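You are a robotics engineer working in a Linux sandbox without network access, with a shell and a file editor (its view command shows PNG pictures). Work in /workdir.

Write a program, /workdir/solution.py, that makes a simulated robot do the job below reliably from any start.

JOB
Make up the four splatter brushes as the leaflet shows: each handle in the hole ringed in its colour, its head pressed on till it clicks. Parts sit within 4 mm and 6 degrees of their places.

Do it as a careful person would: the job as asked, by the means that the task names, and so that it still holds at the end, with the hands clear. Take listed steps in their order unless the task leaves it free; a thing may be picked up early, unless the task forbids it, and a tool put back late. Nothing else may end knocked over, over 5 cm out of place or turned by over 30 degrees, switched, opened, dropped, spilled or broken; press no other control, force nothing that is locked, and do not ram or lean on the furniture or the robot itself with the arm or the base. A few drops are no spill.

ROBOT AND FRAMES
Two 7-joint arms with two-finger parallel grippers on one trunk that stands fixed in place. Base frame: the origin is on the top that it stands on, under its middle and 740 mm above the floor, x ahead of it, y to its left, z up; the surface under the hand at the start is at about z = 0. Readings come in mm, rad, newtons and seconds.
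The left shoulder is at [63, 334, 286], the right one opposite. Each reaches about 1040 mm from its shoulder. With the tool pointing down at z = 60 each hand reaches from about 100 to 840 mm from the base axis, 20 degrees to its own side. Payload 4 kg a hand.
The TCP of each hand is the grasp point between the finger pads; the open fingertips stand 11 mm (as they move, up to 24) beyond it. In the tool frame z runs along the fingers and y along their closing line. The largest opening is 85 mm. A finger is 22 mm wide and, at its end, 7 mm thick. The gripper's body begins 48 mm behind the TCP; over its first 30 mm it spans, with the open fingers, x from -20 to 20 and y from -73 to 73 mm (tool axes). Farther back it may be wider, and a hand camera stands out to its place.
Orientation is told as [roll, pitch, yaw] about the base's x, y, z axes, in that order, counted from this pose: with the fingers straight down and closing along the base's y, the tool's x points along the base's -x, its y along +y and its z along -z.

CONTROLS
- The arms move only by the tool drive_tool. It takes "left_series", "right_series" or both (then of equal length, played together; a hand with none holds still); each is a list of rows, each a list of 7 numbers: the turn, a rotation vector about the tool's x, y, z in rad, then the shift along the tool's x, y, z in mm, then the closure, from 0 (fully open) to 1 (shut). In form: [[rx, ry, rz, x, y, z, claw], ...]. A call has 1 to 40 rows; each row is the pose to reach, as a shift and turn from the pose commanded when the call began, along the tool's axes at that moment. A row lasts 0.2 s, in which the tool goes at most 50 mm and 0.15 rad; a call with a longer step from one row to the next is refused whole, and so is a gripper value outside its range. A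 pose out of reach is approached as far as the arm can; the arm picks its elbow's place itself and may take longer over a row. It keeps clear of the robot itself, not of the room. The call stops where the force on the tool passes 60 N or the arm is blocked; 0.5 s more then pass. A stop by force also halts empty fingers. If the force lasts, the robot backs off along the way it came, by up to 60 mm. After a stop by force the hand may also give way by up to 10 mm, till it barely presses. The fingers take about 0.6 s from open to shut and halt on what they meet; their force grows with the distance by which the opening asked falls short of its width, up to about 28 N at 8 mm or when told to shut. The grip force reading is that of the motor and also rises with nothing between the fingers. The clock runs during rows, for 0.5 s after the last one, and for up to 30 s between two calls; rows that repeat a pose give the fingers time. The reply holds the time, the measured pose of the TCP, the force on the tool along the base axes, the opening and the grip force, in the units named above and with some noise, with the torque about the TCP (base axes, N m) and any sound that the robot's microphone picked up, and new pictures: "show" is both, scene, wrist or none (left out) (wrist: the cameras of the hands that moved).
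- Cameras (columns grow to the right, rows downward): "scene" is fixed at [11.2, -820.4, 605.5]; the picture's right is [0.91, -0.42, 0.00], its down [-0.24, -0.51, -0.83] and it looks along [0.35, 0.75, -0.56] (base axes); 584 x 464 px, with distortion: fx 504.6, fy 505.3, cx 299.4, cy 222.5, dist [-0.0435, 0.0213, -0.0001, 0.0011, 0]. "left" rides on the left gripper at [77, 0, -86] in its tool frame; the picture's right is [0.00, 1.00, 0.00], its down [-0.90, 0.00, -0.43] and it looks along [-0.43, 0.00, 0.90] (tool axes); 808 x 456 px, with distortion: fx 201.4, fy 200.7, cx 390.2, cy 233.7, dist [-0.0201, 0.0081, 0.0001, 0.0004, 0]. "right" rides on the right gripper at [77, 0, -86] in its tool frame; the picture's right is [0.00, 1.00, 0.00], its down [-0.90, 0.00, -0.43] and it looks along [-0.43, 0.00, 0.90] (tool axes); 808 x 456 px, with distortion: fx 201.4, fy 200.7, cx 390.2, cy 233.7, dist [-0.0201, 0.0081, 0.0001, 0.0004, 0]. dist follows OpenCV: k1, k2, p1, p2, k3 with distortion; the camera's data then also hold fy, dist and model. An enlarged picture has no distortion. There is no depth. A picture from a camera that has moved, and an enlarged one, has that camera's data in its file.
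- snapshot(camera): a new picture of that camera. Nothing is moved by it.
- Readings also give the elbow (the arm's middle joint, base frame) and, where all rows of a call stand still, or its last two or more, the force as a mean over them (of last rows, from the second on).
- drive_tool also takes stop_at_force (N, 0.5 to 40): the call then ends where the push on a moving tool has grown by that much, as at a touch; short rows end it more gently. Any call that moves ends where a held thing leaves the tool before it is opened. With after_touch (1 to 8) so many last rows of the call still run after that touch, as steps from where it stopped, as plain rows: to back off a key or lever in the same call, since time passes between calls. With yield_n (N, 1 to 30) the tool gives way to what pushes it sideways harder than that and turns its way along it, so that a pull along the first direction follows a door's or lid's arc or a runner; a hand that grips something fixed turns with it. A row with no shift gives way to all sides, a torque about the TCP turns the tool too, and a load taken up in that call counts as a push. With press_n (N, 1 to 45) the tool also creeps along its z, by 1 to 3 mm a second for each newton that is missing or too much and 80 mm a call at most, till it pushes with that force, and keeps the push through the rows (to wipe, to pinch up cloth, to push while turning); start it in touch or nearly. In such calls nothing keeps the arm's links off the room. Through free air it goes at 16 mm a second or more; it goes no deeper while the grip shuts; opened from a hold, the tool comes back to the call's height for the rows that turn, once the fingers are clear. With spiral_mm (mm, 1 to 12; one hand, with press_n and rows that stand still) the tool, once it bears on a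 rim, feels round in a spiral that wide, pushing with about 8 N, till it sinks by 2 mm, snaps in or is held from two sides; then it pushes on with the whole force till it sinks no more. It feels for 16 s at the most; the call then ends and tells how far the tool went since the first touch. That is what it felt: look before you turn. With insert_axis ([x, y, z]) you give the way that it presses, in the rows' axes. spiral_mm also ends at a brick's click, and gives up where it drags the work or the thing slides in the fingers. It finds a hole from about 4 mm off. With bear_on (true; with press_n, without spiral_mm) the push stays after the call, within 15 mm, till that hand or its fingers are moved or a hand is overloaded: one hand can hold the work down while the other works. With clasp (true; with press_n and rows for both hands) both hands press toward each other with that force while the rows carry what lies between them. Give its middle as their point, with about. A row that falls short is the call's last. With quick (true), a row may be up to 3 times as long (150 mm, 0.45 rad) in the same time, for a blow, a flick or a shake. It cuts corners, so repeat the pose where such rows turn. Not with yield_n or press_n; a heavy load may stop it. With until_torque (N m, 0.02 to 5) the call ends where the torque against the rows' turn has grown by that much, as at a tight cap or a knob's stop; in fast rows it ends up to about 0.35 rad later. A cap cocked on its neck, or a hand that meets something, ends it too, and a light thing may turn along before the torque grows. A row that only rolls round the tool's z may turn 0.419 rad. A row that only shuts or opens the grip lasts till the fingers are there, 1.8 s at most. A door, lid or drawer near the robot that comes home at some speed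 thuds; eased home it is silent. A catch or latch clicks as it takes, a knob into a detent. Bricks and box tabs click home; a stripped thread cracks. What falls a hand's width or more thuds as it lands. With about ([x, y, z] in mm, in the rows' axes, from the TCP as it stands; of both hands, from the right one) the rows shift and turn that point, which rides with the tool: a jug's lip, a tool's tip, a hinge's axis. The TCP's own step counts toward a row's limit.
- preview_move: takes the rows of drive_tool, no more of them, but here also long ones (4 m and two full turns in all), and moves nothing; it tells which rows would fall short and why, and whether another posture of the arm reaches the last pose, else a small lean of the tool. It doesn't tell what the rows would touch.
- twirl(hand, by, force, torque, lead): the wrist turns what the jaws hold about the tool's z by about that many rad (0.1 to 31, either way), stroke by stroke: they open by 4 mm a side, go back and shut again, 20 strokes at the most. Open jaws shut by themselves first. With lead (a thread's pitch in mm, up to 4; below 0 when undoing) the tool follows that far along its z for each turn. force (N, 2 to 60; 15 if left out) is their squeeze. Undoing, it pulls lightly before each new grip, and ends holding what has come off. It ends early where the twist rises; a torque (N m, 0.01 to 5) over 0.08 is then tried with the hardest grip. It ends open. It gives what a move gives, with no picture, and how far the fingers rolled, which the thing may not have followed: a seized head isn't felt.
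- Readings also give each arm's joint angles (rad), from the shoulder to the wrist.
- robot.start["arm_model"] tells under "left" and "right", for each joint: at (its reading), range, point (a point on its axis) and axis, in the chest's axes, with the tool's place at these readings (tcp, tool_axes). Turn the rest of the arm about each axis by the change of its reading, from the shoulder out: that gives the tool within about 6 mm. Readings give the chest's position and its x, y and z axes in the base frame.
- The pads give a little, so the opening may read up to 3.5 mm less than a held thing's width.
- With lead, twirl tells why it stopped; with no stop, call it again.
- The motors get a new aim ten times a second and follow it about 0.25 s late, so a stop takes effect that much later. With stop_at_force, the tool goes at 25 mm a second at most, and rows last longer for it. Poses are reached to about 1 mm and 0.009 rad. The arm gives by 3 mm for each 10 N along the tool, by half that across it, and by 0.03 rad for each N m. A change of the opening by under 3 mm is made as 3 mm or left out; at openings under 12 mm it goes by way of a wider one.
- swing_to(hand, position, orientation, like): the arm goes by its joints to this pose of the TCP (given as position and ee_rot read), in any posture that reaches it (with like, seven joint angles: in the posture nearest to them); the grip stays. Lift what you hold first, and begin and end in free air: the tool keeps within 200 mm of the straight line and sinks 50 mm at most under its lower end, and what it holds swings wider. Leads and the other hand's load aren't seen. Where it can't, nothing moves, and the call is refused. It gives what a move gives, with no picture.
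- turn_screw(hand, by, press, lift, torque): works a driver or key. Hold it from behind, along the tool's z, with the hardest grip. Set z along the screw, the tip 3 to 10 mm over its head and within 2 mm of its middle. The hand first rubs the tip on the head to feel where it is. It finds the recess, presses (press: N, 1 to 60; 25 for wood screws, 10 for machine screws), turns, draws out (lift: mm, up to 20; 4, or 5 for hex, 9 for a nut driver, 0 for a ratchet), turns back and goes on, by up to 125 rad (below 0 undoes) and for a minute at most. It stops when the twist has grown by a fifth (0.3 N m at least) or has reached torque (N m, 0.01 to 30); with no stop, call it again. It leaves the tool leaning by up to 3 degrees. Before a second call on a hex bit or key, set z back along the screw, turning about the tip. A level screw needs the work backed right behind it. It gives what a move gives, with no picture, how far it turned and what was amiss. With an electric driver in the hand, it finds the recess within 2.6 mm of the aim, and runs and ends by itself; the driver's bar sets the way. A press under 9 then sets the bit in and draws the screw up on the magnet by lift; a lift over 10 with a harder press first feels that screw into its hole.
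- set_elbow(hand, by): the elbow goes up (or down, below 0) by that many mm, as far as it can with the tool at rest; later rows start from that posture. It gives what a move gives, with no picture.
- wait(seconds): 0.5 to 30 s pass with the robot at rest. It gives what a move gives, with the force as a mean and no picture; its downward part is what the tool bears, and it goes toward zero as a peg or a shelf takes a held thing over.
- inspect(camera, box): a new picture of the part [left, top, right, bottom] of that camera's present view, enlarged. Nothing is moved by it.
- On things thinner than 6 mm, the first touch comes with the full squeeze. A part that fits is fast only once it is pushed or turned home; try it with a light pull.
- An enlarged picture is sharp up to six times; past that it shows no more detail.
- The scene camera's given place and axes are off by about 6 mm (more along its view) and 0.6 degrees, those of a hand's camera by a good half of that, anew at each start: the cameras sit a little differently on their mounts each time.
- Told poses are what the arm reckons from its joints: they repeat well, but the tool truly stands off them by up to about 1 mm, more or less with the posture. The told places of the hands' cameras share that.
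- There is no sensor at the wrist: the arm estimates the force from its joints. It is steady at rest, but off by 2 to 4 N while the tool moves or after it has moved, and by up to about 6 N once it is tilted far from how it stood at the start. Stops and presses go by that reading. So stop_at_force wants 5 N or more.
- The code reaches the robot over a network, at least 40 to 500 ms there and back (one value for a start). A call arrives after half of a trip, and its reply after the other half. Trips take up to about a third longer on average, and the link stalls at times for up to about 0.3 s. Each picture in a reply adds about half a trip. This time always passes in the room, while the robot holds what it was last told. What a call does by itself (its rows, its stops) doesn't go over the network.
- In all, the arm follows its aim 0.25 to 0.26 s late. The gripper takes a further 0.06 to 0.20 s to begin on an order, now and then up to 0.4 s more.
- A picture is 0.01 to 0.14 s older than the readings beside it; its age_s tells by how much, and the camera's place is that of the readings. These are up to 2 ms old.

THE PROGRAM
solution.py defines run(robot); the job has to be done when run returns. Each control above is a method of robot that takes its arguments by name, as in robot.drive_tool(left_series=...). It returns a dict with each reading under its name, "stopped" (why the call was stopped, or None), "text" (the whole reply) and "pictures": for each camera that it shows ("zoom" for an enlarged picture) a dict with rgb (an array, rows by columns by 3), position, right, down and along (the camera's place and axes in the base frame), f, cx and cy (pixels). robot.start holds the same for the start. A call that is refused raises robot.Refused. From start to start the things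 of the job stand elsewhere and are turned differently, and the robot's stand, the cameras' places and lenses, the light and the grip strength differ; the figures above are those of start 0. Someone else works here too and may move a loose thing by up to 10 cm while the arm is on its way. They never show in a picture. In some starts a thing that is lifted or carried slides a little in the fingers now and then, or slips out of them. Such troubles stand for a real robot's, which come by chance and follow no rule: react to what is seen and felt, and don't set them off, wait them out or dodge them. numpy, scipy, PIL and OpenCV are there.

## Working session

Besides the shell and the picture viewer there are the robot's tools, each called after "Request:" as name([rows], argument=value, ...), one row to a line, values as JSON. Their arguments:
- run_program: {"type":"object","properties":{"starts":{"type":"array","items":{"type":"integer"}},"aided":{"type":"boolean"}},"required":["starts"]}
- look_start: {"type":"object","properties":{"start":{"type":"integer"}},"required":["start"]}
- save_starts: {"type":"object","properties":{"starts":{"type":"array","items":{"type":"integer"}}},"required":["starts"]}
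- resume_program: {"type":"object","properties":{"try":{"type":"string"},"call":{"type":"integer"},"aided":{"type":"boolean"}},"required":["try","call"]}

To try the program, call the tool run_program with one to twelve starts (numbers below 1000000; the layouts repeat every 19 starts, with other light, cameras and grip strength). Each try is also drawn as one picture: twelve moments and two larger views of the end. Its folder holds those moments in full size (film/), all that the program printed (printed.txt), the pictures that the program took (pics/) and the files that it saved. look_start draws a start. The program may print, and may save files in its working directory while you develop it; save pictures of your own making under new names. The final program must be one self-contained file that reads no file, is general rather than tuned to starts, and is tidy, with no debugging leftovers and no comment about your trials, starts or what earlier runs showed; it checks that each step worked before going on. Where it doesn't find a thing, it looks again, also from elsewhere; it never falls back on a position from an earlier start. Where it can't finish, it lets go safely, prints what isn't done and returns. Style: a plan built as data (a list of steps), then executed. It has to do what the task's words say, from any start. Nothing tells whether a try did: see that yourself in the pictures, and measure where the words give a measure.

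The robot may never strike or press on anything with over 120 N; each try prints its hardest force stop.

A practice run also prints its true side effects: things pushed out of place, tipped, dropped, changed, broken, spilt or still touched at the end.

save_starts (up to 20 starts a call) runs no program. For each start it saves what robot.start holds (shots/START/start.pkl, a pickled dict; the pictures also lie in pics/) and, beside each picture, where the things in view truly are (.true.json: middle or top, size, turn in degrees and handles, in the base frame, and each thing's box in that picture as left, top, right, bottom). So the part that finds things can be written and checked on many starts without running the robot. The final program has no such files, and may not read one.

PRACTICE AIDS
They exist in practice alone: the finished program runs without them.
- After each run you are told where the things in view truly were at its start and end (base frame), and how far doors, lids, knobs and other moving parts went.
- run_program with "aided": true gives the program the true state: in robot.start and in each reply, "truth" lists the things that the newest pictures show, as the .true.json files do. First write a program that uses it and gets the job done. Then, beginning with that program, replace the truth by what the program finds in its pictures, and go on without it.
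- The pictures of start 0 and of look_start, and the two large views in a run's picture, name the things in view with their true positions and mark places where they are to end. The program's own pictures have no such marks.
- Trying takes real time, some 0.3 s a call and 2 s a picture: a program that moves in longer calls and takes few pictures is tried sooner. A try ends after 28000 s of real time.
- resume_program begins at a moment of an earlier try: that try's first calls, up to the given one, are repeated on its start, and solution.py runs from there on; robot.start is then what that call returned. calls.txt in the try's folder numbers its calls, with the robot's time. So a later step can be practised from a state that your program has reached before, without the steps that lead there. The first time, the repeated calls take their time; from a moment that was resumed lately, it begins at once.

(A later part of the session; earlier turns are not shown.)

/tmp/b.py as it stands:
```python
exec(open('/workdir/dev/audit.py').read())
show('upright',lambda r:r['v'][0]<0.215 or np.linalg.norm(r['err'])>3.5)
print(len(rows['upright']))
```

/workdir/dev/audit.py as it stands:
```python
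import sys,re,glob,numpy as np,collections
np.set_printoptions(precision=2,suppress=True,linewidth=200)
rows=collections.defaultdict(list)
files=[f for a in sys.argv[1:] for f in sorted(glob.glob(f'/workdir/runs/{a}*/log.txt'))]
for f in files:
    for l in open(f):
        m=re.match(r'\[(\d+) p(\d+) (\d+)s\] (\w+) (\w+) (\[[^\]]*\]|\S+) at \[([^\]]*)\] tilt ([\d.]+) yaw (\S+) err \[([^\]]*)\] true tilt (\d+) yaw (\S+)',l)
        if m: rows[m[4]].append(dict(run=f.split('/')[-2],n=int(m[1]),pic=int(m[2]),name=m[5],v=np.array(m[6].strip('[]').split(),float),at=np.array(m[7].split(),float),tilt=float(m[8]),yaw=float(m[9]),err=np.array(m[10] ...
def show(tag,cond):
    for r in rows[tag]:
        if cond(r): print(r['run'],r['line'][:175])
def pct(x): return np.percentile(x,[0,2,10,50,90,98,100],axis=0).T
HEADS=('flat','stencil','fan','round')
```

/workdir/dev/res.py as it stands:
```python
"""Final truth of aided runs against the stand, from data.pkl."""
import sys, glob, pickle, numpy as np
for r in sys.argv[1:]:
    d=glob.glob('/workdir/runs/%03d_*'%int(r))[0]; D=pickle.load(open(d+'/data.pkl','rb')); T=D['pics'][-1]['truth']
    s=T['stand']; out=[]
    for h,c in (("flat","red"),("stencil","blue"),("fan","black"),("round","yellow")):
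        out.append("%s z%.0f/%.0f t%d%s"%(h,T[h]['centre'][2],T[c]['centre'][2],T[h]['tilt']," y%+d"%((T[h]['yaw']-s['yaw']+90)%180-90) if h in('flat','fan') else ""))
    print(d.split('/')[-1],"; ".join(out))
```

```bash
cd /workdir && ls && ls src dev old && cp -r src old/src_v6 && bash dev/final.sh /tmp/tidy.py && bash dev/build.sh dev/trace.py && wc -l solution.py && cat dev/build.sh dev/final.sh
```

```text
dev
old
pics
runs
shots
solution.py
src
src_v1
start0
view
dev:
audit.py
base.py
build.sh
cal.pkl
cal0.pk
cal1.pk
cal1.py
cal1t.py
cal2.py
cal2t.py
calT.pkl
collect.py
common.py
dbg.py
exp.py
faults.py
faults2.py
faults3.py
faults4.py
faults5.py
final.sh
fit0.pkl
fit1.pkl
gaug.py
gcases.pkl
gcases.py
heads0.pk
heads1.pk
kin.py
load.py
m1.py
mkresume.py
mock.py
mont.py
moved.py
ov.py
ov2.py
q.py
res.py
resume.py
sim.py
simall.sh
simr.py
slips.py
sub.py
t1.py
t10.py
t11.py
t12.py
t13.py
t14.py
t15.py
t16.py
t17.py
t18.py
t19.py
t2.py
t20.py
t21.py
t22.py
t23.py
t24.py
t25.py
t26.py
t27.py
t28.py
t29.py
t3.py
t30.py
t31.py
t32.py
t33.py
t34.py
t35.py
t36.py
t37.py
t38.py
t39.py
t4.py
t40.py
t41.py
t42.py
t43.py
t44.py
t45.py
t46.py
t47.py
t48.py
t49.py
t5.py
t50.py
t51.py
t52.py
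t53.py
t54.py
t6.py
t7.py
t8.py
t9.py
takes.py
trace.py
worlds.pk
x1.py
x2.py
x3.py

old:
a_head.py
b_shapes.py
c_fit.py
final_v1.py
src_v1
src_v2
src_v3
src_v4
src_v5

src:
a_head.py
b_shapes.py
c_fit.py
d_survey.py
e_arm.py
f_cell.py
g_holds.py
h_look.py
i_work.py
j_plan.py
undefined set()
1861 lines; over 120: 0 max 120
1943 solution.py
1943 solution.py
#!/bin/bash
# usage: build.sh [extra files appended]
cd /workdir && cat src/*.py "$@" > solution.py && python -c "import ast;ast.parse(open('solution.py').read())" && wc -l solution.py
#!/bin/bash
cd /workdir && cat src/*.py | grep -v '#dbg$' > ${1:-solution.py} && python - ${1:-solution.py} <<'P'
import ast,sys,re,collections,builtins
s=open(sys.argv[1]).read(); t=ast.parse(s)
words=collections.Counter(re.findall(r'[A-Za-z_]\w*',s))
for n in ast.walk(t):
    names=[]
    if isinstance(n,(ast.FunctionDef,ast.ClassDef)): names=[n.name]
    elif isinstance(n,(ast.Import,ast.ImportFrom)): names=[a.asname or a.name for a in n.names]
    elif isinstance(n,ast.Name) and isinstance(n.ctx,ast.Store): names=[n.id]
    elif isinstance(n,ast.Attribute) and isinstance(n.ctx,ast.Store): names=[n.attr]
    for k in names:
        if words[k]<2 and not k.startswith('__') and k!='run': print('unused',k)
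for f in ast.walk(t):
    if isinstance(f,ast.FunctionDef):
        st={n.id for n in ast.walk(f) if isinstance(n,ast.Name) and isinstance(n.ctx,ast.Store)}|{a.arg for a in f.args.args}
        ld={n.id for n in ast.walk(f) if isinstance(n,ast.Name) and isinstance(n.ctx,ast.Load)}
        for k in st-ld-{'_','self'}: print('unused local',f.name,k)
known=set(dir(builtins))|{n.id for n in ast.walk(t) if isinstance(n,ast.Name) and isinstance(n.ctx,ast.Store)}|{n.arg for n in ast.walk(t) if isinstance(n,ast.arg)}|{n.name for n in ast.walk(t) if isinstance(n,(ast.FunctionDef,ast.ClassDef,ast.ExceptHandler))}|{(a.asname or a.name) for n in ast.walk(t) if isinstance(n,(ast.Import,ast.ImportFrom)) for a in n.names}
print('undefined',{n.id for n in ast.walk(t) if isinstance(n,ast.Name)}-known)
L=s.split('\n'); print(len(L),'lines; over 120:',sum(len(l)>120 for l in L),'max',max(map(len,L)))
P
```

Request:
run_program(starts=[343,344,345,346,347,348,349,350,351,352,353,354], aided=true)

```text
start 343: the program ran to its end; ended at 1770 s after 617 calls; force stops 0; side effects: none; picture: runs/064_start343/film.png
truly, at the start (base frame, mm): brush stand middle [200.0, 101.0, 26.0], turned 126.0 degrees; red brush handle middle [292.0, 387.0, 25.0], turned 158.0 degrees; blue brush handle middle [195.0, 425.0, 25.0], turned 158.0 degrees; black brush handle middle [341.0, 368.0, 25.0], turned 158.0 degrees; yellow brush handle middle [244.0, 406.0, 25.0], turned 158.0 degrees; flat brush head middle [198.0, -88.0, 10.0], turned -152.0 degrees; stencil brush head middle [252.0, -232.0, 17.0], turned -57.0 degrees; fan brush head middle [200.0, -174.0, 13.0], turned -39.0 degrees; round brush head middle [414.0, -214.0, 7.0], turned -168.0 degrees; brush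 leaflet middle [549.0, 14.0, 133.0], turned -88.0 degrees; brush head board middle [285.0, -182.0, 9.0], turned -97.0 degrees; handle board middle [267.0, 396.0, 13.0], turned -112.0 degrees
truly, at the end (base frame, mm): brush stand middle [200.0, 101.0, 26.0], turned 126.0 degrees; red brush handle middle [252.0, 28.0, 74.0], turned -127.0 degrees; blue brush handle middle [217.0, 77.0, 74.0], turned -16.0 degrees; black brush handle middle [182.0, 126.0, 74.0], turned -149.0 degrees; yellow brush handle middle [147.0, 174.0, 74.0], turned -151.0 degrees; flat brush head middle [252.0, 28.0, 143.0], turned 126.0 degrees; stencil brush head middle [217.0, 77.0, 141.0], turned -143.0 degrees; fan brush head middle [182.0, 126.0, 143.0], turned 126.0 degrees; round brush head middle [147.0, 174.0, 145.0], turned -96.0 degrees
[617] All four brushes are made up.
[617] END 617 calls 142 pics 1769.8 s; cpu 142

start 344: the program ran to its end; ended at 1677 s after 604 calls; force stops 0; side effects: none; picture: runs/064_start344/film.png
truly, at the start (base frame, mm): brush stand middle [296.0, 37.0, 26.0], turned 162.0 degrees; red brush handle middle [421.0, 378.0, 25.0], turned 175.0 degrees; blue brush handle middle [318.0, 388.0, 25.0], turned 175.0 degrees; black brush handle middle [473.0, 373.0, 25.0], turned 175.0 degrees; yellow brush handle middle [370.0, 383.0, 25.0], turned 175.0 degrees; flat brush head middle [384.0, -228.0, 13.0], turned 58.0 degrees; stencil brush head middle [307.0, -102.0, 17.0], turned 63.0 degrees; fan brush head middle [314.0, -173.0, 14.0], turned -102.0 degrees; round brush head middle [488.0, -141.0, 9.0], turned -49.0 degrees; handle board middle [395.0, 380.0, 13.0], turned -95.0 degrees; brush head board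 middle [385.0, -155.0, 9.0], turned -90.0 degrees; brush leaflet middle [633.0, 88.0, 133.0], turned -89.0 degrees
truly, at the end (base frame, mm): brush stand middle [296.0, 37.0, 26.0], turned 162.0 degrees; red brush handle middle [381.0, 10.0, 74.0], turned -139.0 degrees; blue brush handle middle [325.0, 28.0, 74.0], turned 21.0 degrees; black brush handle middle [268.0, 47.0, 74.0], turned 44.0 degrees; yellow brush handle middle [211.0, 66.0, 74.0], turned 38.0 degrees; flat brush head middle [381.0, 9.0, 143.0], turned 162.0 degrees; stencil brush head middle [325.0, 28.0, 141.0], turned -131.0 degrees; fan brush head middle [268.0, 47.0, 143.0], turned -18.0 degrees; round brush head middle [211.0, 66.0, 145.0], turned -108.0 degrees
[328]    STOPPED 328 drive_tool stopped in row 7 (right hand): the held thing left the tool; the commanded pose is now the measured one
[328] Trouble while trying to press the stencil head onto the blue handle: the stencil head slipped out of the fingers
[329]    STOPPED 329 drive_tool stopped in row 2 (right hand): the held thing left the tool; the commanded pose is now the measured one
[329] Trouble while trying to press the stencil head onto the blue handle: the right hand was stopped: stopped in row 2 (right hand): the held thing left the tool; the commanded pose is now the measured one
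[458]    STOPPED 458 drive_tool stopped in row 5 (right hand): the held thing left the tool; the commanded pose is now the measured one
[458] Trouble while trying to press the fan head onto the black handle: the right hand was stopped: stopped in row 5 (right hand): the held thing left the tool; the commanded pose is now the measured one
[604] All four brushes are made up.
[604] END 604 calls 157 pics 1676.6 s; cpu 141

start 345: the program ran to its end; ended at 1513 s after 520 calls; force stops 0; side effects: none; picture: runs/064_start345/film.png
truly, at the start (base frame, mm): brush stand middle [302.0, 89.0, 26.0], turned -144.0 degrees; red brush handle middle [446.0, 369.0, 25.0], turned -169.0 degrees; blue brush handle middle [344.0, 349.0, 25.0], turned -169.0 degrees; black brush handle middle [497.0, 378.0, 25.0], turned -169.0 degrees; yellow brush handle middle [395.0, 359.0, 25.0], turned -169.0 degrees; flat brush head middle [406.0, -64.0, 9.0], turned -81.0 degrees; stencil brush head middle [388.0, -130.0, 17.0], turned -135.0 degrees; fan brush head middle [458.0, -111.0, 15.0], turned -179.0 degrees; round brush head middle [283.0, -180.0, 10.0], turned -40.0 degrees; handle board middle [420.0, 363.0, 13.0], turned -79.0 degrees; brush head board middle [385.0, -155.0, 9.0], turned -90.0 degrees; brush leaflet middle [655.0, 30.0, 133.0], turned -88.0 degrees
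truly, at the end (base frame, mm): brush stand middle [302.0, 89.0, 26.0], turned -144.0 degrees; red brush handle middle [375.0, 142.0, 74.0], turned -149.0 degrees; blue brush handle middle [327.0, 107.0, 74.0], turned 29.0 degrees; black brush handle middle [278.0, 72.0, 74.0], turned 49.0 degrees; yellow brush handle middle [229.0, 37.0, 74.0], turned 50.0 degrees; flat brush head middle [375.0, 142.0, 143.0], turned -144.0 degrees; stencil brush head middle [327.0, 107.0, 141.0], turned -19.0 degrees; fan brush head middle [278.0, 72.0, 143.0], turned -145.0 degrees; round brush head middle [229.0, 37.0, 145.0], turned 104.0 degrees
[520] All four brushes are made up.
[520] END 520 calls 131 pics 1513.2 s; cpu 109

start 346: the program ran to its end; ended at 1429 s after 520 calls; force stops 0; side effects: none; picture: runs/064_start346/film.png
truly, at the start (base frame, mm): brush stand middle [387.0, 33.0, 26.0], turned 39.0 degrees; red brush handle middle [385.0, 299.0, 25.0], turned 168.0 degrees; blue brush handle middle [284.0, 321.0, 25.0], turned 168.0 degrees; black brush handle middle [436.0, 287.0, 25.0], turned 168.0 degrees; yellow brush handle middle [334.0, 310.0, 25.0], turned 168.0 degrees; flat brush head middle [311.0, -186.0, 15.0], turned 10.0 degrees; stencil brush head middle [427.0, -162.0, 14.0], turned 73.0 degrees; fan brush head middle [440.0, -311.0, 15.0], turned -139.0 degrees; round brush head middle [383.0, -204.0, 15.0], turned 113.0 degrees; handle board middle [359.0, 304.0, 13.0], turned -102.0 degrees; brush leaflet middle [640.0, 27.0, 133.0], turned -89.0 degrees; brush head board middle [377.0, -243.0, 9.0], turned -101.0 degrees
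truly, at the end (base frame, mm): brush stand middle [387.0, 33.0, 26.0], turned 39.0 degrees; red brush handle middle [317.0, -24.0, 74.0], turned 33.0 degrees; blue brush handle middle [364.0, 14.0, 74.0], turned 100.0 degrees; black brush handle middle [410.0, 52.0, 74.0], turned -129.0 degrees; yellow brush handle middle [458.0, 89.0, 74.0], turned -102.0 degrees; flat brush head middle [317.0, -24.0, 143.0], turned 39.0 degrees; stencil brush head middle [364.0, 14.0, 141.0], turned 178.0 degrees; fan brush head middle [410.0, 52.0, 143.0], turned -142.0 degrees; round brush head middle [458.0, 89.0, 145.0], turned 174.0 degrees
[520] All four brushes are made up.
[520] END 520 calls 135 pics 1429.2 s; cpu 117

start 347: the program ran to its end; ended at 1721 s after 631 calls; force stops 0; side effects: none; picture: runs/064_start347/film.png
truly, at the start (base frame, mm): brush stand middle [227.0, 22.0, 26.0], turned 26.0 degrees; red brush handle middle [386.0, 246.0, 25.0], turned 162.0 degrees; blue brush handle middle [287.0, 277.0, 25.0], turned 162.0 degrees; black brush handle middle [436.0, 230.0, 25.0], turned 162.0 degrees; yellow brush handle middle [337.0, 261.0, 25.0], turned 162.0 degrees; flat brush head middle [297.0, -403.0, 14.0], turned -32.0 degrees; stencil brush head middle [319.0, -272.0, 17.0], turned 119.0 degrees; fan brush head middle [425.0, -330.0, 13.0], turned 41.0 degrees; round brush head middle [248.0, -293.0, 12.0], turned -122.0 degrees; brush leaflet middle [575.0, -103.0, 133.0], turned -88.0 degrees; handle board middle [361.0, 253.0, 13.0], turned -108.0 degrees; brush head board middle [337.0, -344.0, 9.0], turned -93.0 degrees
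truly, at the end (base frame, mm): brush stand middle [227.0, 22.0, 26.0], turned 26.0 degrees; red brush handle middle [146.0, -17.0, 74.0], turned 178.0 degrees; blue brush handle middle [201.0, 9.0, 74.0], turned 152.0 degrees; black brush handle middle [254.0, 35.0, 74.0], turned 173.0 degrees; yellow brush handle middle [309.0, 61.0, 74.0], turned -140.0 degrees; flat brush head middle [146.0, -17.0, 143.0], turned 25.0 degrees; stencil brush head middle [201.0, 9.0, 141.0], turned -41.0 degrees; fan brush head middle [254.0, 35.0, 143.0], turned 26.0 degrees; round brush head middle [309.0, 61.0, 145.0], turned -65.0 degrees
[291]    STOPPED 291 swing_to stopped (right hand): the held thing left the tool; the commanded pose is now the measured one
[291] Trouble while trying to press the stencil head onto the blue handle: the swing was stopped: stopped (right hand): the held thing left the tool; the commanded pose is now the measured one
[410]    STOPPED 410 swing_to stopped (right hand): the held thing left the tool; the commanded pose is now the measured one
[410] Trouble while trying to press the fan head onto the black handle: the swing was stopped: stopped (right hand): the held thing left the tool; the commanded pose is now the measured one
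[498]    STOPPED 498 swing_to stopped (right hand): the held thing left the tool; the commanded pose is now the measured one
[498] Trouble while trying to press the fan head onto the black handle: the swing was stopped: stopped (right hand): the held thing left the tool; the commanded pose is now the measured one
[631] All four brushes are made up.
[631] END 631 calls 170 pics 1721.4 s; cpu 154

start 348: the program ran to its end; ended at 1275 s after 490 calls; force stops 0; side effects: none; picture: runs/064_start348/film.png
truly, at the start (base frame, mm): brush stand middle [323.0, -8.0, 26.0], turned 78.0 degrees; red brush handle middle [434.0, 277.0, 25.0], turned 174.0 degrees; blue brush handle middle [330.0, 288.0, 25.0], turned 174.0 degrees; black brush handle middle [485.0, 271.0, 25.0], turned 174.0 degrees; yellow brush handle middle [382.0, 282.0, 25.0], turned 174.0 degrees; flat brush head middle [323.0, -302.0, 15.0], turned 154.0 degrees; stencil brush head middle [398.0, -242.0, 17.0], turned 161.0 degrees; fan brush head middle [385.0, -296.0, 15.0], turned 99.0 degrees; round brush head middle [419.0, -366.0, 7.0], turned 92.0 degrees; brush leaflet middle [615.0, -90.0, 133.0], turned -80.0 degrees; brush head board middle [385.0, -255.0, 9.0], turned -90.0 degrees; handle board middle [407.0, 279.0, 13.0], turned -97.0 degrees
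truly, at the end (base frame, mm): brush stand middle [323.0, -8.0, 26.0], turned 78.0 degrees; red brush handle middle [304.0, -97.0, 74.0], turned -19.0 degrees; blue brush handle middle [316.0, -38.0, 74.0], turned -133.0 degrees; black brush handle middle [329.0, 21.0, 74.0], turned -155.0 degrees; yellow brush handle middle [341.0, 80.0, 74.0], turned -154.0 degrees; flat brush head middle [304.0, -97.0, 143.0], turned 77.0 degrees; stencil brush head middle [316.0, -38.0, 141.0], turned 160.0 degrees; fan brush head middle [329.0, 21.0, 143.0], turned 78.0 degrees; round brush head middle [341.0, 80.0, 145.0], turned -14.0 degrees; pink silk middle [113.0, 759.0, 17.0], its own corners [[138.0, 821.0, 0.0], [152.0, 691.0, 0.0], [43.0, 659.0, 0.0], [46.0, 872.0, 2.0]], 43% lying open
[414] REFUSED swing_to it found no way there; nothing moved {'hand': array('right', dtype='<U5'), 'position': array([ 336.64, -406.89,  113.53]), 'orientation': array([-0.  ,  1.04,  0.8 ]), 'like': array([ 0.55,  0.95,  0.49,  1.77,  0.23,  1.35, -2.56])} from [-0.27  0.93 -0.3   1.44  0.17  1.5  -0.18] [417.1, -366.7, 88.9]
[489] All four brushes are made up.
[489] END 489 calls 131 pics 1275.1 s; cpu 112

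start 349: the program ran to its end; ended at 1426 s after 536 calls; force stops 0; side effects: none; picture: runs/064_start349/film.png
truly, at the start (base frame, mm): brush stand middle [342.0, 4.0, 26.0], turned -178.0 degrees; red brush handle middle [401.0, 252.0, 25.0], turned 175.0 degrees; blue brush handle middle [298.0, 261.0, 25.0], turned 175.0 degrees; black brush handle middle [453.0, 247.0, 25.0], turned 175.0 degrees; yellow brush handle middle [350.0, 257.0, 25.0], turned 175.0 degrees; flat brush head middle [354.0, -213.0, 9.0], turned -57.0 degrees; stencil brush head middle [466.0, -304.0, 17.0], turned -120.0 degrees; fan brush head middle [322.0, -322.0, 14.0], turned -60.0 degrees; round brush head middle [334.0, -417.0, 7.0], turned -105.0 degrees; brush leaflet middle [627.0, -79.0, 133.0], turned -88.0 degrees; handle board middle [375.0, 254.0, 13.0], turned -95.0 degrees; brush head board middle [387.0, -291.0, 9.0], turned -71.0 degrees
truly, at the end (base frame, mm): brush stand middle [342.0, 4.0, 26.0], turned -178.0 degrees; red brush handle middle [432.0, 8.0, 74.0], turned -115.0 degrees; blue brush handle middle [372.0, 6.0, 74.0], turned 21.0 degrees; black brush handle middle [312.0, 3.0, 74.0], turned 16.0 degrees; yellow brush handle middle [252.0, 1.0, 74.0], turned 43.0 degrees; flat brush head middle [432.0, 8.0, 143.0], turned -177.0 degrees; stencil brush head middle [372.0, 6.0, 141.0], turned -90.0 degrees; fan brush head middle [312.0, 3.0, 143.0], turned 3.0 degrees; round brush head middle [252.0, 1.0, 145.0], turned 82.0 degrees; pink silk middle [113.0, 709.0, 17.0], its own corners [[138.0, 771.0, 0.0], [152.0, 641.0, 0.0], [43.0, 609.0, 0.0], [46.0, 822.0, 2.0]], 43% lying open
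[536] All four brushes are made up.
[536] END 536 calls 141 pics 1426.3 s; cpu 129

start 350: the program ran to its end; ended at 1348 s after 520 calls; force stops 0; side effects: none; picture: runs/064_start350/film.png
truly, at the start (base frame, mm): brush stand middle [274.0, -45.0, 26.0], turned 179.0 degrees; red brush handle middle [402.0, 205.0, 25.0], turned 157.0 degrees; blue brush handle middle [306.0, 246.0, 25.0], turned 157.0 degrees; black brush handle middle [450.0, 184.0, 25.0], turned 157.0 degrees; yellow brush handle middle [354.0, 225.0, 25.0], turned 157.0 degrees; flat brush head middle [306.0, -311.0, 15.0], turned 130.0 degrees; stencil brush head middle [433.0, -172.0, 9.0], turned 146.0 degrees; fan brush head middle [412.0, -291.0, 15.0], turned 152.0 degrees; round brush head middle [213.0, -366.0, 7.0], turned -18.0 degrees; brush leaflet middle [572.0, -169.0, 133.0], turned -88.0 degrees; handle board middle [377.0, 215.0, 13.0], turned -113.0 degrees; brush head board middle [342.0, -305.0, 9.0], turned -91.0 degrees
truly, at the end (base frame, mm): brush stand middle [274.0, -45.0, 26.0], turned 179.0 degrees; red brush handle middle [363.0, -47.0, 74.0], turned -118.0 degrees; blue brush handle middle [303.0, -45.0, 74.0], turned -7.0 degrees; black brush handle middle [244.0, -45.0, 74.0], turned -124.0 degrees; yellow brush handle middle [183.0, -44.0, 74.0], turned 34.0 degrees; flat brush head middle [363.0, -47.0, 143.0], turned 179.0 degrees; stencil brush head middle [303.0, -45.0, 141.0], turned -37.0 degrees; fan brush head middle [244.0, -45.0, 143.0], turned 179.0 degrees; round brush head middle [183.0, -44.0, 145.0], turned -162.0 degrees
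[290] Trouble while trying to press the stencil head onto the blue handle: the stencil head is no longer where it was
[520] All four brushes are made up.
[520] END 520 calls 144 pics 1347.8 s; cpu 130

start 351: the program ran to its end; ended at 1837 s after 678 calls; force stops 0; side effects: none; picture: runs/064_start351/film.png
truly, at the start (base frame, mm): brush stand middle [248.0, -10.0, 26.0], turned -131.0 degrees; red brush handle middle [334.0, 280.0, 25.0], turned 167.0 degrees; blue brush handle middle [232.0, 303.0, 25.0], turned 167.0 degrees; black brush handle middle [384.0, 268.0, 25.0], turned 167.0 degrees; yellow brush handle middle [283.0, 291.0, 25.0], turned 167.0 degrees; flat brush head middle [384.0, -172.0, 7.0], turned 46.0 degrees; stencil brush head middle [187.0, -181.0, 14.0], turned 149.0 degrees; fan brush head middle [257.0, -178.0, 15.0], turned 21.0 degrees; round brush head middle [192.0, -245.0, 12.0], turned 100.0 degrees; brush leaflet middle [539.0, -59.0, 133.0], turned -90.0 degrees; handle board middle [308.0, 285.0, 13.0], turned -103.0 degrees; brush head board middle [281.0, -242.0, 9.0], turned -92.0 degrees
truly, at the end (base frame, mm): brush stand middle [248.0, -10.0, 26.0], turned -131.0 degrees; red brush handle middle [308.0, 58.0, 74.0], turned -6.0 degrees; blue brush handle middle [268.0, 13.0, 74.0], turned 21.0 degrees; black brush handle middle [229.0, -33.0, 74.0], turned 40.0 degrees; yellow brush handle middle [189.0, -77.0, 74.0], turned 127.0 degrees; flat brush head middle [308.0, 58.0, 143.0], turned 48.0 degrees; stencil brush head middle [268.0, 13.0, 141.0], turned 94.0 degrees; fan brush head middle [229.0, -33.0, 143.0], turned -133.0 degrees; round brush head middle [189.0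, -77.0, 145.0], turned -132.0 degrees
[317]    STOPPED 317 drive_tool stopped in row 8 (right hand): the held thing left the tool; the commanded pose is now the measured one
[317] Trouble while trying to press the stencil head onto the blue handle: the right hand was stopped: stopped in row 8 (right hand): the held thing left the tool; the commanded pose is now the measured one
[379]    STOPPED 379 drive_tool stopped in row 5 (right hand): the held thing left the tool; the commanded pose is now the measured one
[379] Trouble while trying to press the stencil head onto the blue handle: the right hand was stopped: stopped in row 5 (right hand): the held thing left the tool; the commanded pose is now the measured one
[448]    STOPPED 448 drive_tool stopped in row 5 (left hand): the held thing left the tool; the commanded pose is now the measured one
[448] Trouble while trying to press the stencil head onto the blue handle: the left hand was stopped: stopped in row 5 (left hand): the held thing left the tool; the commanded pose is now the measured one
[678] All four brushes are made up.
[678] END 678 calls 175 pics 1837.1 s; cpu 189

start 352: the program ran to its end; ended at 1513 s after 560 calls; force stops 0; side effects: none; picture: runs/064_start352/film.png
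truly, at the start (base frame, mm): brush stand middle [263.0, 93.0, 26.0], turned -165.0 degrees; red brush handle middle [415.0, 298.0, 25.0], turned 162.0 degrees; blue brush handle middle [317.0, 331.0, 25.0], turned 162.0 degrees; black brush handle middle [465.0, 282.0, 25.0], turned 162.0 degrees; yellow brush handle middle [366.0, 315.0, 25.0], turned 162.0 degrees; flat brush head middle [410.0, -146.0, 14.0], turned 170.0 degrees; stencil brush head middle [483.0, -184.0, 9.0], turned -82.0 degrees; fan brush head middle [299.0, -238.0, 13.0], turned -67.0 degrees; round brush head middle [372.0, -91.0, 7.0], turned -97.0 degrees; handle board middle [390.0, 306.0, 13.0], turned -108.0 degrees; brush leaflet middle [642.0, 65.0, 133.0], turned -87.0 degrees; brush head board middle [385.0, -205.0, 9.0], turned -90.0 degrees
truly, at the end (base frame, mm): brush stand middle [263.0, 93.0, 26.0], turned -165.0 degrees; red brush handle middle [350.0, 117.0, 74.0], turned -127.0 degrees; blue brush handle middle [292.0, 101.0, 74.0], turned 55.0 degrees; black brush handle middle [234.0, 85.0, 74.0], turned 56.0 degrees; yellow brush handle middle [177.0, 69.0, 74.0], turned 54.0 degrees; flat brush head middle [350.0, 116.0, 143.0], turned -165.0 degrees; stencil brush head middle [292.0, 100.0, 141.0], turned -52.0 degrees; fan brush head middle [234.0, 85.0, 143.0], turned -164.0 degrees; round brush head middle [177.0, 69.0, 145.0], turned -5.0 degrees
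[560] All four brushes are made up.
[560] END 560 calls 141 pics 1513.4 s; cpu 126

start 353: the program ran to its end; ended at 1502 s after 546 calls; force stops 0; side effects: none; picture: runs/064_start353/film.png
truly, at the start (base frame, mm): brush stand middle [312.0, -109.0, 26.0], turned -173.0 degrees; red brush handle middle [378.0, 185.0, 25.0], turned -178.0 degrees; blue brush handle middle [274.0, 181.0, 25.0], turned -178.0 degrees; black brush handle middle [429.0, 187.0, 25.0], turned -178.0 degrees; yellow brush handle middle [326.0, 183.0, 25.0], turned -178.0 degrees; flat brush head middle [278.0, -324.0, 15.0], turned -7.0 degrees; stencil brush head middle [203.0, -361.0, 9.0], turned -9.0 degrees; fan brush head middle [332.0, -366.0, 15.0], turned -49.0 degrees; round brush head middle [396.0, -309.0, 15.0], turned 30.0 degrees; brush head board middle [331.0, -374.0, 9.0], turned -99.0 degrees; brush leaflet middle [589.0, -107.0, 133.0], turned -92.0 degrees; handle board middle [351.0, 183.0, 13.0], turned -88.0 degrees
truly, at the end (base frame, mm): brush stand middle [312.0, -109.0, 26.0], turned -173.0 degrees; red brush handle middle [401.0, -99.0, 74.0], turned -110.0 degrees; blue brush handle middle [341.0, -106.0, 74.0], turned 1.0 degrees; black brush handle middle [282.0, -113.0, 74.0], turned -2.0 degrees; yellow brush handle middle [222.0, -120.0, 74.0], turned 24.0 degrees; flat brush head middle [401.0, -99.0, 143.0], turned -172.0 degrees; stencil brush head middle [341.0, -106.0, 141.0], turned -16.0 degrees; fan brush head middle [282.0, -113.0, 143.0], turned -173.0 degrees; round brush head middle [222.0, -120.0, 145.0], turned -104.0 degrees
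[546] All four brushes are made up.
[546] END 546 calls 142 pics 1502.2 s; cpu 142

start 354: the program ran to its end; ended at 1591 s after 586 calls; force stops 0; side effects: none; picture: runs/064_start354/film.png
truly, at the start (base frame, mm): brush stand middle [285.0, -12.0, 26.0], turned -11.0 degrees; red brush handle middle [320.0, 262.0, 25.0], turned 148.0 degrees; blue brush handle middle [232.0, 317.0, 25.0], turned 148.0 degrees; black brush handle middle [364.0, 235.0, 25.0], turned 148.0 degrees; yellow brush handle middle [276.0, 290.0, 25.0], turned 148.0 degrees; flat brush head middle [405.0, -271.0, 15.0], turned 89.0 degrees; stencil brush head middle [313.0, -224.0, 17.0], turned -152.0 degrees; fan brush head middle [321.0, -306.0, 16.0], turned -62.0 degrees; round brush head middle [238.0, -292.0, 11.0], turned 154.0 degrees; brush leaflet middle [592.0, -88.0, 133.0], turned -87.0 degrees; brush head board middle [338.0, -279.0, 9.0], turned -78.0 degrees; handle board middle [298.0, 276.0, 13.0], turned -122.0 degrees
truly, at the end (base frame, mm): brush stand middle [285.0, -12.0, 26.0], turned -11.0 degrees; red brush handle middle [197.0, 5.0, 74.0], turned -153.0 degrees; blue brush handle middle [256.0, -6.0, 74.0], turned 142.0 degrees; black brush handle middle [314.0, -17.0, 74.0], turned -131.0 degrees; yellow brush handle middle [373.0, -28.0, 74.0], turned -108.0 degrees; flat brush head middle [196.0, 5.0, 143.0], turned -10.0 degrees; stencil brush head middle [256.0, -6.0, 141.0], turned 74.0 degrees; fan brush head middle [314.0, -17.0, 143.0], turned 170.0 degrees; round brush head middle [373.0, -28.0, 145.0], turned -176.0 degrees
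[586] All four brushes are made up.
[586] END 586 calls 151 pics 1590.8 s; cpu 140
```

```bash
cd /workdir && export OMP_NUM_THREADS=1 && python dev/res.py 064 2>&1 | tail -30; python /tmp/a.py 064 2>&1 | tail -60; python /tmp/b.py 064 2>&1 | tail -60
```

```text
064_start344 flat z143/74 t1 y+0; stencil z141/74 t1; fan z143/74 t0 y+0; round z145/74 t0
flat 12 touch est [4.62 4.79 5.42 6.09 8.61 8.76 8.78] true [4.1  4.19 4.52 5.78 7.05 8.12 8.41] tilt [0. 0. 0. 0. 1. 1. 1.]
   press clicked 12.0 12 steps [4.   4.   4.   4.5  5.   5.78 6.  ] force [ 6.2   6.24  6.6   9.15 10.34 11.26 11.5 ]
   final: fit [0.25 0.25 0.26 0.3  0.34 0.36 0.36] tilt [0.2  0.2  0.23 0.65 1.07 1.3  1.3 ] zerr [-1.2  -1.11 -0.97 -0.5   0.07  0.25  0.3 ] true tilt [0. 0. 0. 0. 1. 1. 1.]
   mat: fit [0.23 0.23 0.23 0.28 0.32 0.33 0.33] tilt [0. 0. 0. 0. 0. 0. 0.] zerr [-0.7  -0.68 -0.6  -0.4  -0.01  1.01  1.3 ] true tilt [0. 0. 0. 0. 0. 0. 0.]
stencil 12 touch est [3.87 3.9  4.   4.67 5.49 5.78 5.85] true [4.25 4.27 4.36 5.02 5.59 6.34 6.55] tilt [0. 0. 0. 1. 1. 1. 1.]
   press clicked 12.0 12 steps [4. 4. 4. 4. 5. 5. 5.] force [ 6.7   6.85  7.43  8.55 11.27 11.46 11.5 ]
   final: fit [0.23 0.23 0.24 0.29 0.33 0.33 0.33] tilt [0.   0.   0.13 0.5  0.97 1.16 1.3 ] zerr [-1.8  -1.62 -0.87 -0.5  -0.1   0.11  0.2 ] true tilt [0. 0. 0. 0. 1. 1. 1.]
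   mat: fit [0.25 0.25 0.26 0.29 0.35 0.4  0.42] tilt [0. 0. 0. 0. 0. 0. 0.] zerr [-1.5  -1.37 -0.89 -0.6  -0.03  0.08  0.1 ] true tilt [0. 0. 0. 0. 0. 0. 0.]
fan 12 touch est [4.19 4.32 4.77 5.24 7.24 7.4  7.42] true [4.29 4.39 4.77 5.18 7.14 7.52 7.62] tilt [0. 0. 0. 1. 1. 1. 1.]
   press clicked 13.0 13 steps [0.   0.96 4.   4.   5.   5.76 6.  ] force [ 0.    1.66  7.06  9.   10.7  12.17 12.6 ]
   final: fit [0.25 0.25 0.26 0.3  0.34 0.36 0.36] tilt [0.1  0.1  0.14 0.4  1.12 1.3  1.4 ] zerr [-1.8  -1.51 -1.06 -0.5   0.    1.67  2.1 ] true tilt [0. 0. 0. 0. 1. 1. 1.]
   mat: fit [0.22 0.23 0.25 0.27 0.32 0.35 0.36] tilt [0. 0. 0. 0. 0. 0. 0.] zerr [-1.7  -1.67 -1.56 -0.5  -0.2  -0.13 -0.1 ] true tilt [0. 0. 0. 0. 0. 0. 0.]
round 12 touch est [ 3.67  3.74  4.    4.88  8.51 10.21 10.67] true [3.37 3.4  3.61 4.73 7.58 8.14 8.27] tilt [0. 0. 0. 0. 1. 1. 1.]
   press clicked 12.0 12 steps [4.   4.   4.   5.   5.   5.78 6.  ] force [ 5.7   5.88  6.56  9.55 11.07 11.88 12.1 ]
   final: fit [0.25 0.25 0.26 0.37 0.38 0.39 0.39] tilt [0.2  0.2  0.21 0.6  0.89 0.9  0.9 ] zerr [-1.3  -1.19 -0.8  -0.6  -0.11  0.45  0.6 ] true tilt [0. 0. 0. 0. 1. 1. 1.]
   mat: fit [0.24 0.24 0.25 0.29 0.35 0.35 0.35] tilt [0. 0. 0. 0. 0. 0. 0.] zerr [-1.1  -1.1  -1.09 -0.5   0.57  1.22  1.4 ] true tilt [0. 0. 0. 0. 0. 0. 0.]
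handles: fit [0.27 0.27 0.28 0.3  0.31 0.32 0.33] tilt [0.1 0.1 0.2 0.5 0.7 0.9 0.9] zerr [-1.5  -1.22 -1.   -0.3   0.33  0.4   0.4 ] true tilt [0. 0. 0. 0. 0. 0. 0.]
064_start344 [267 p77 775s] mount flat [ 8.78 -1.2  -0.3   0.5 ] at [382.9   9.6 152.3] tilt 0.1 yaw 161.5 err [ 0.9 -0.4  2.3] true tilt 0 yaw 162.0
064_start351 [638 p162 1743s] mount round [10.67  0.6   1.3   0.4 ] at [189.6 -77.4 155.4] tilt 0.4 yaw -132.0 err [ 0.6 -0.4  2.4] true tilt 1 yaw -132.0
184
```

View /workdir/runs/064_start351/film.png

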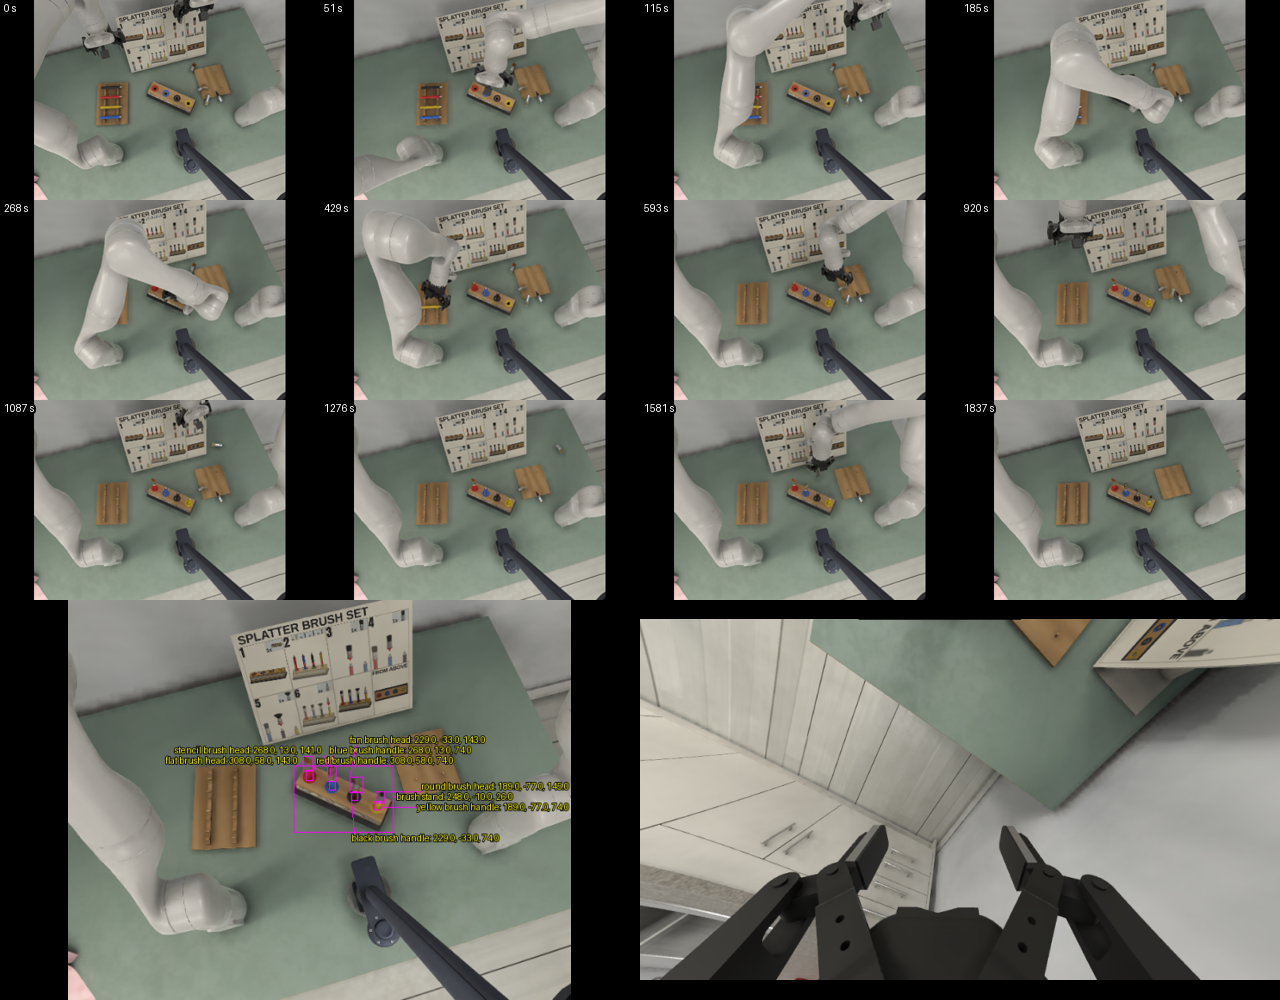

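```bash
cd /workdir && cat /tmp/a.py | head -40; grep -n "press" runs/064_start*/log.txt | grep -v Trouble | grep -i "fan" | head -30
```

```text
exec(open('/workdir/dev/audit.py').read())
for h in HEADS:
    M=[r for r in rows['mount'] if r['name']==h]
    print(h,len(M),'touch est',pct([r['v'][0] for r in M]),'true',pct([r['v'][0]-r['err'][2] for r in M]),'tilt',pct([r['tt'] for r in M]))
    P=[r for r in rows['press'] if r['name']==h]
    print('   press clicked',sum(r['v'][0] for r in P),len(P),'steps',pct([r['v'][1] for r in P]),'force',pct([r['v'][-1] for r in P]))
    U=[r for r in rows['upright'] if r['name']==h and r['at'][2]>100]
    print('   final: fit',pct([r['v'][0] for r in U]),'tilt',pct([r['tilt'] for r in U]),'zerr',pct([r['err'][2] for r in U]),'true tilt',pct([r['tt'] for r in U]))
    U=[r for r in rows['upright'] if r['name']==h and r['at'][2]<100 and r['tt']<10]
    print('   mat: fit',pct([r['v'][0] for r in U]),'tilt',pct([r['tilt'] for r in U]),'zerr',pct([r['err'][2] for r in U]),'true tilt',pct([r['tt'] for r in U]))
U=[r for r in rows['upright'] if r['name'] not in HEADS]
print('handles: fit',pct([r['v'][0] for r in U]),'tilt',pct([r['tilt'] for r in U]),'zerr',pct([r['err'][2] for r in U]),'true tilt',pct([r['tt'] for r in U]))
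show('mount',lambda r:r['v'][0]>9 or abs(r['err'][2])>2)
show('press',lambda r:not r['v'][0])
runs/064_start343/log.txt:118:[493 p115 1411s] press fan [ 1.   5.   4.1 -0.5  0.  10.1] at [182.2 127.3 142.3] tilt 0.6 yaw 126.0 err [ 0.2 -0.7 -0.7] true tilt 0 yaw 126.0
runs/064_start344/log.txt:129:[506 p130 1421s] press fan [1.  4.  4.  1.1 0.  9.3] at [268.5  48.  143.8] tilt 0.4 yaw 161.8 err [ 1.5 -0.   0.8] true tilt 0 yaw -18.0
runs/064_start345/log.txt:99:[417 p104 1230s] press fan [ 1.   4.   3.8 -0.4 -0.3  8.6] at [279.4  72.6 142.4] tilt 0.4 yaw -144.7 err [ 0.4 -0.4 -0.6] true tilt 0 yaw -145.0
runs/064_start346/log.txt:99:[402 p104 1125s] press fan [ 1.   5.   4.1 -2.8  0.8 10.3] at [413.1  53.9 142.9] tilt 0.2 yaw -141.1 err [ 0.1  0.9 -0.1] true tilt 1 yaw -141.0
runs/064_start346/log.txt:103:[419 p108 1171s] press fan [1.  0.  4.1 0.  0.  0. ] at [409.8  52.6 143.2] tilt 0.2 yaw -141.6 err [-0.2 -0.4  0.2] true tilt 0 yaw -141.0
runs/064_start347/log.txt:135:[536 p143 1494s] press fan [ 1.   5.   3.9  1.4 -0.4  9.8] at [252.8  36.  142.6] tilt 0.3 yaw 25.9 err [-1.2  0.  -0.4] true tilt 1 yaw 26.0
runs/064_start348/log.txt:104:[390 p104 1042s] press fan [ 1.   6.   4.  -0.4 -1.3 12.6] at [330.1  21.4 142.8] tilt 0.3 yaw 78.0 err [ 0.1 -0.6 -0.2] true tilt 0 yaw 78.0
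runs/064_start349/log.txt:115:[443 p114 1191s] press fan [ 1.   4.   3.6 -1.5  1.8  7.7] at [313.8   3.6 142.8] tilt 0.5 yaw -177.3 err [-0.2 -0.4 -0.2] true tilt 1 yaw 3.0
runs/064_start350/log.txt:104:[422 p117 1103s] press fan [ 1.   4.   3.6  0.3 -1.4 10.8] at [243.5 -43.  142.9] tilt 0.4 yaw 178.7 err [-0.5  1.  -0.1] true tilt 0 yaw 179.0
runs/064_start351/log.txt:145:[583 p148 1606s] press fan [ 1.   4.   3.8  0.2 -1.2  8.1] at [229.5 -30.6 142.4] tilt 0.2 yaw -131.6 err [ 0.5  0.4 -0.6] true tilt 0 yaw -131.0
runs/064_start352/log.txt:116:[454 p114 1234s] press fan [ 1.   4.   3.5 -1.5 -0.7  8.3] at [234.9  85.1 143.1] tilt 0.0 yaw -164.0 err [0.9 0.1 0.1] true tilt 0 yaw -164.0
runs/064_start353/log.txt:109:[452 p115 1267s] press fan [1.  4.  4.  1.  0.8 9. ] at [ 282.  -112.   142.7] tilt 0.4 yaw -173.0 err [ 0.   0.  -0.3] true tilt 1 yaw -173.0
runs/064_start354/log.txt:116:[466 p119 1277s] press fan [ 1.   4.   4.1 -0.3 -0.1  6.9] at [315.8 -16.7 142.1] tilt 0.3 yaw 169.7 err [ 0.8 -0.7 -0.9] true tilt 0 yaw 170.0
```

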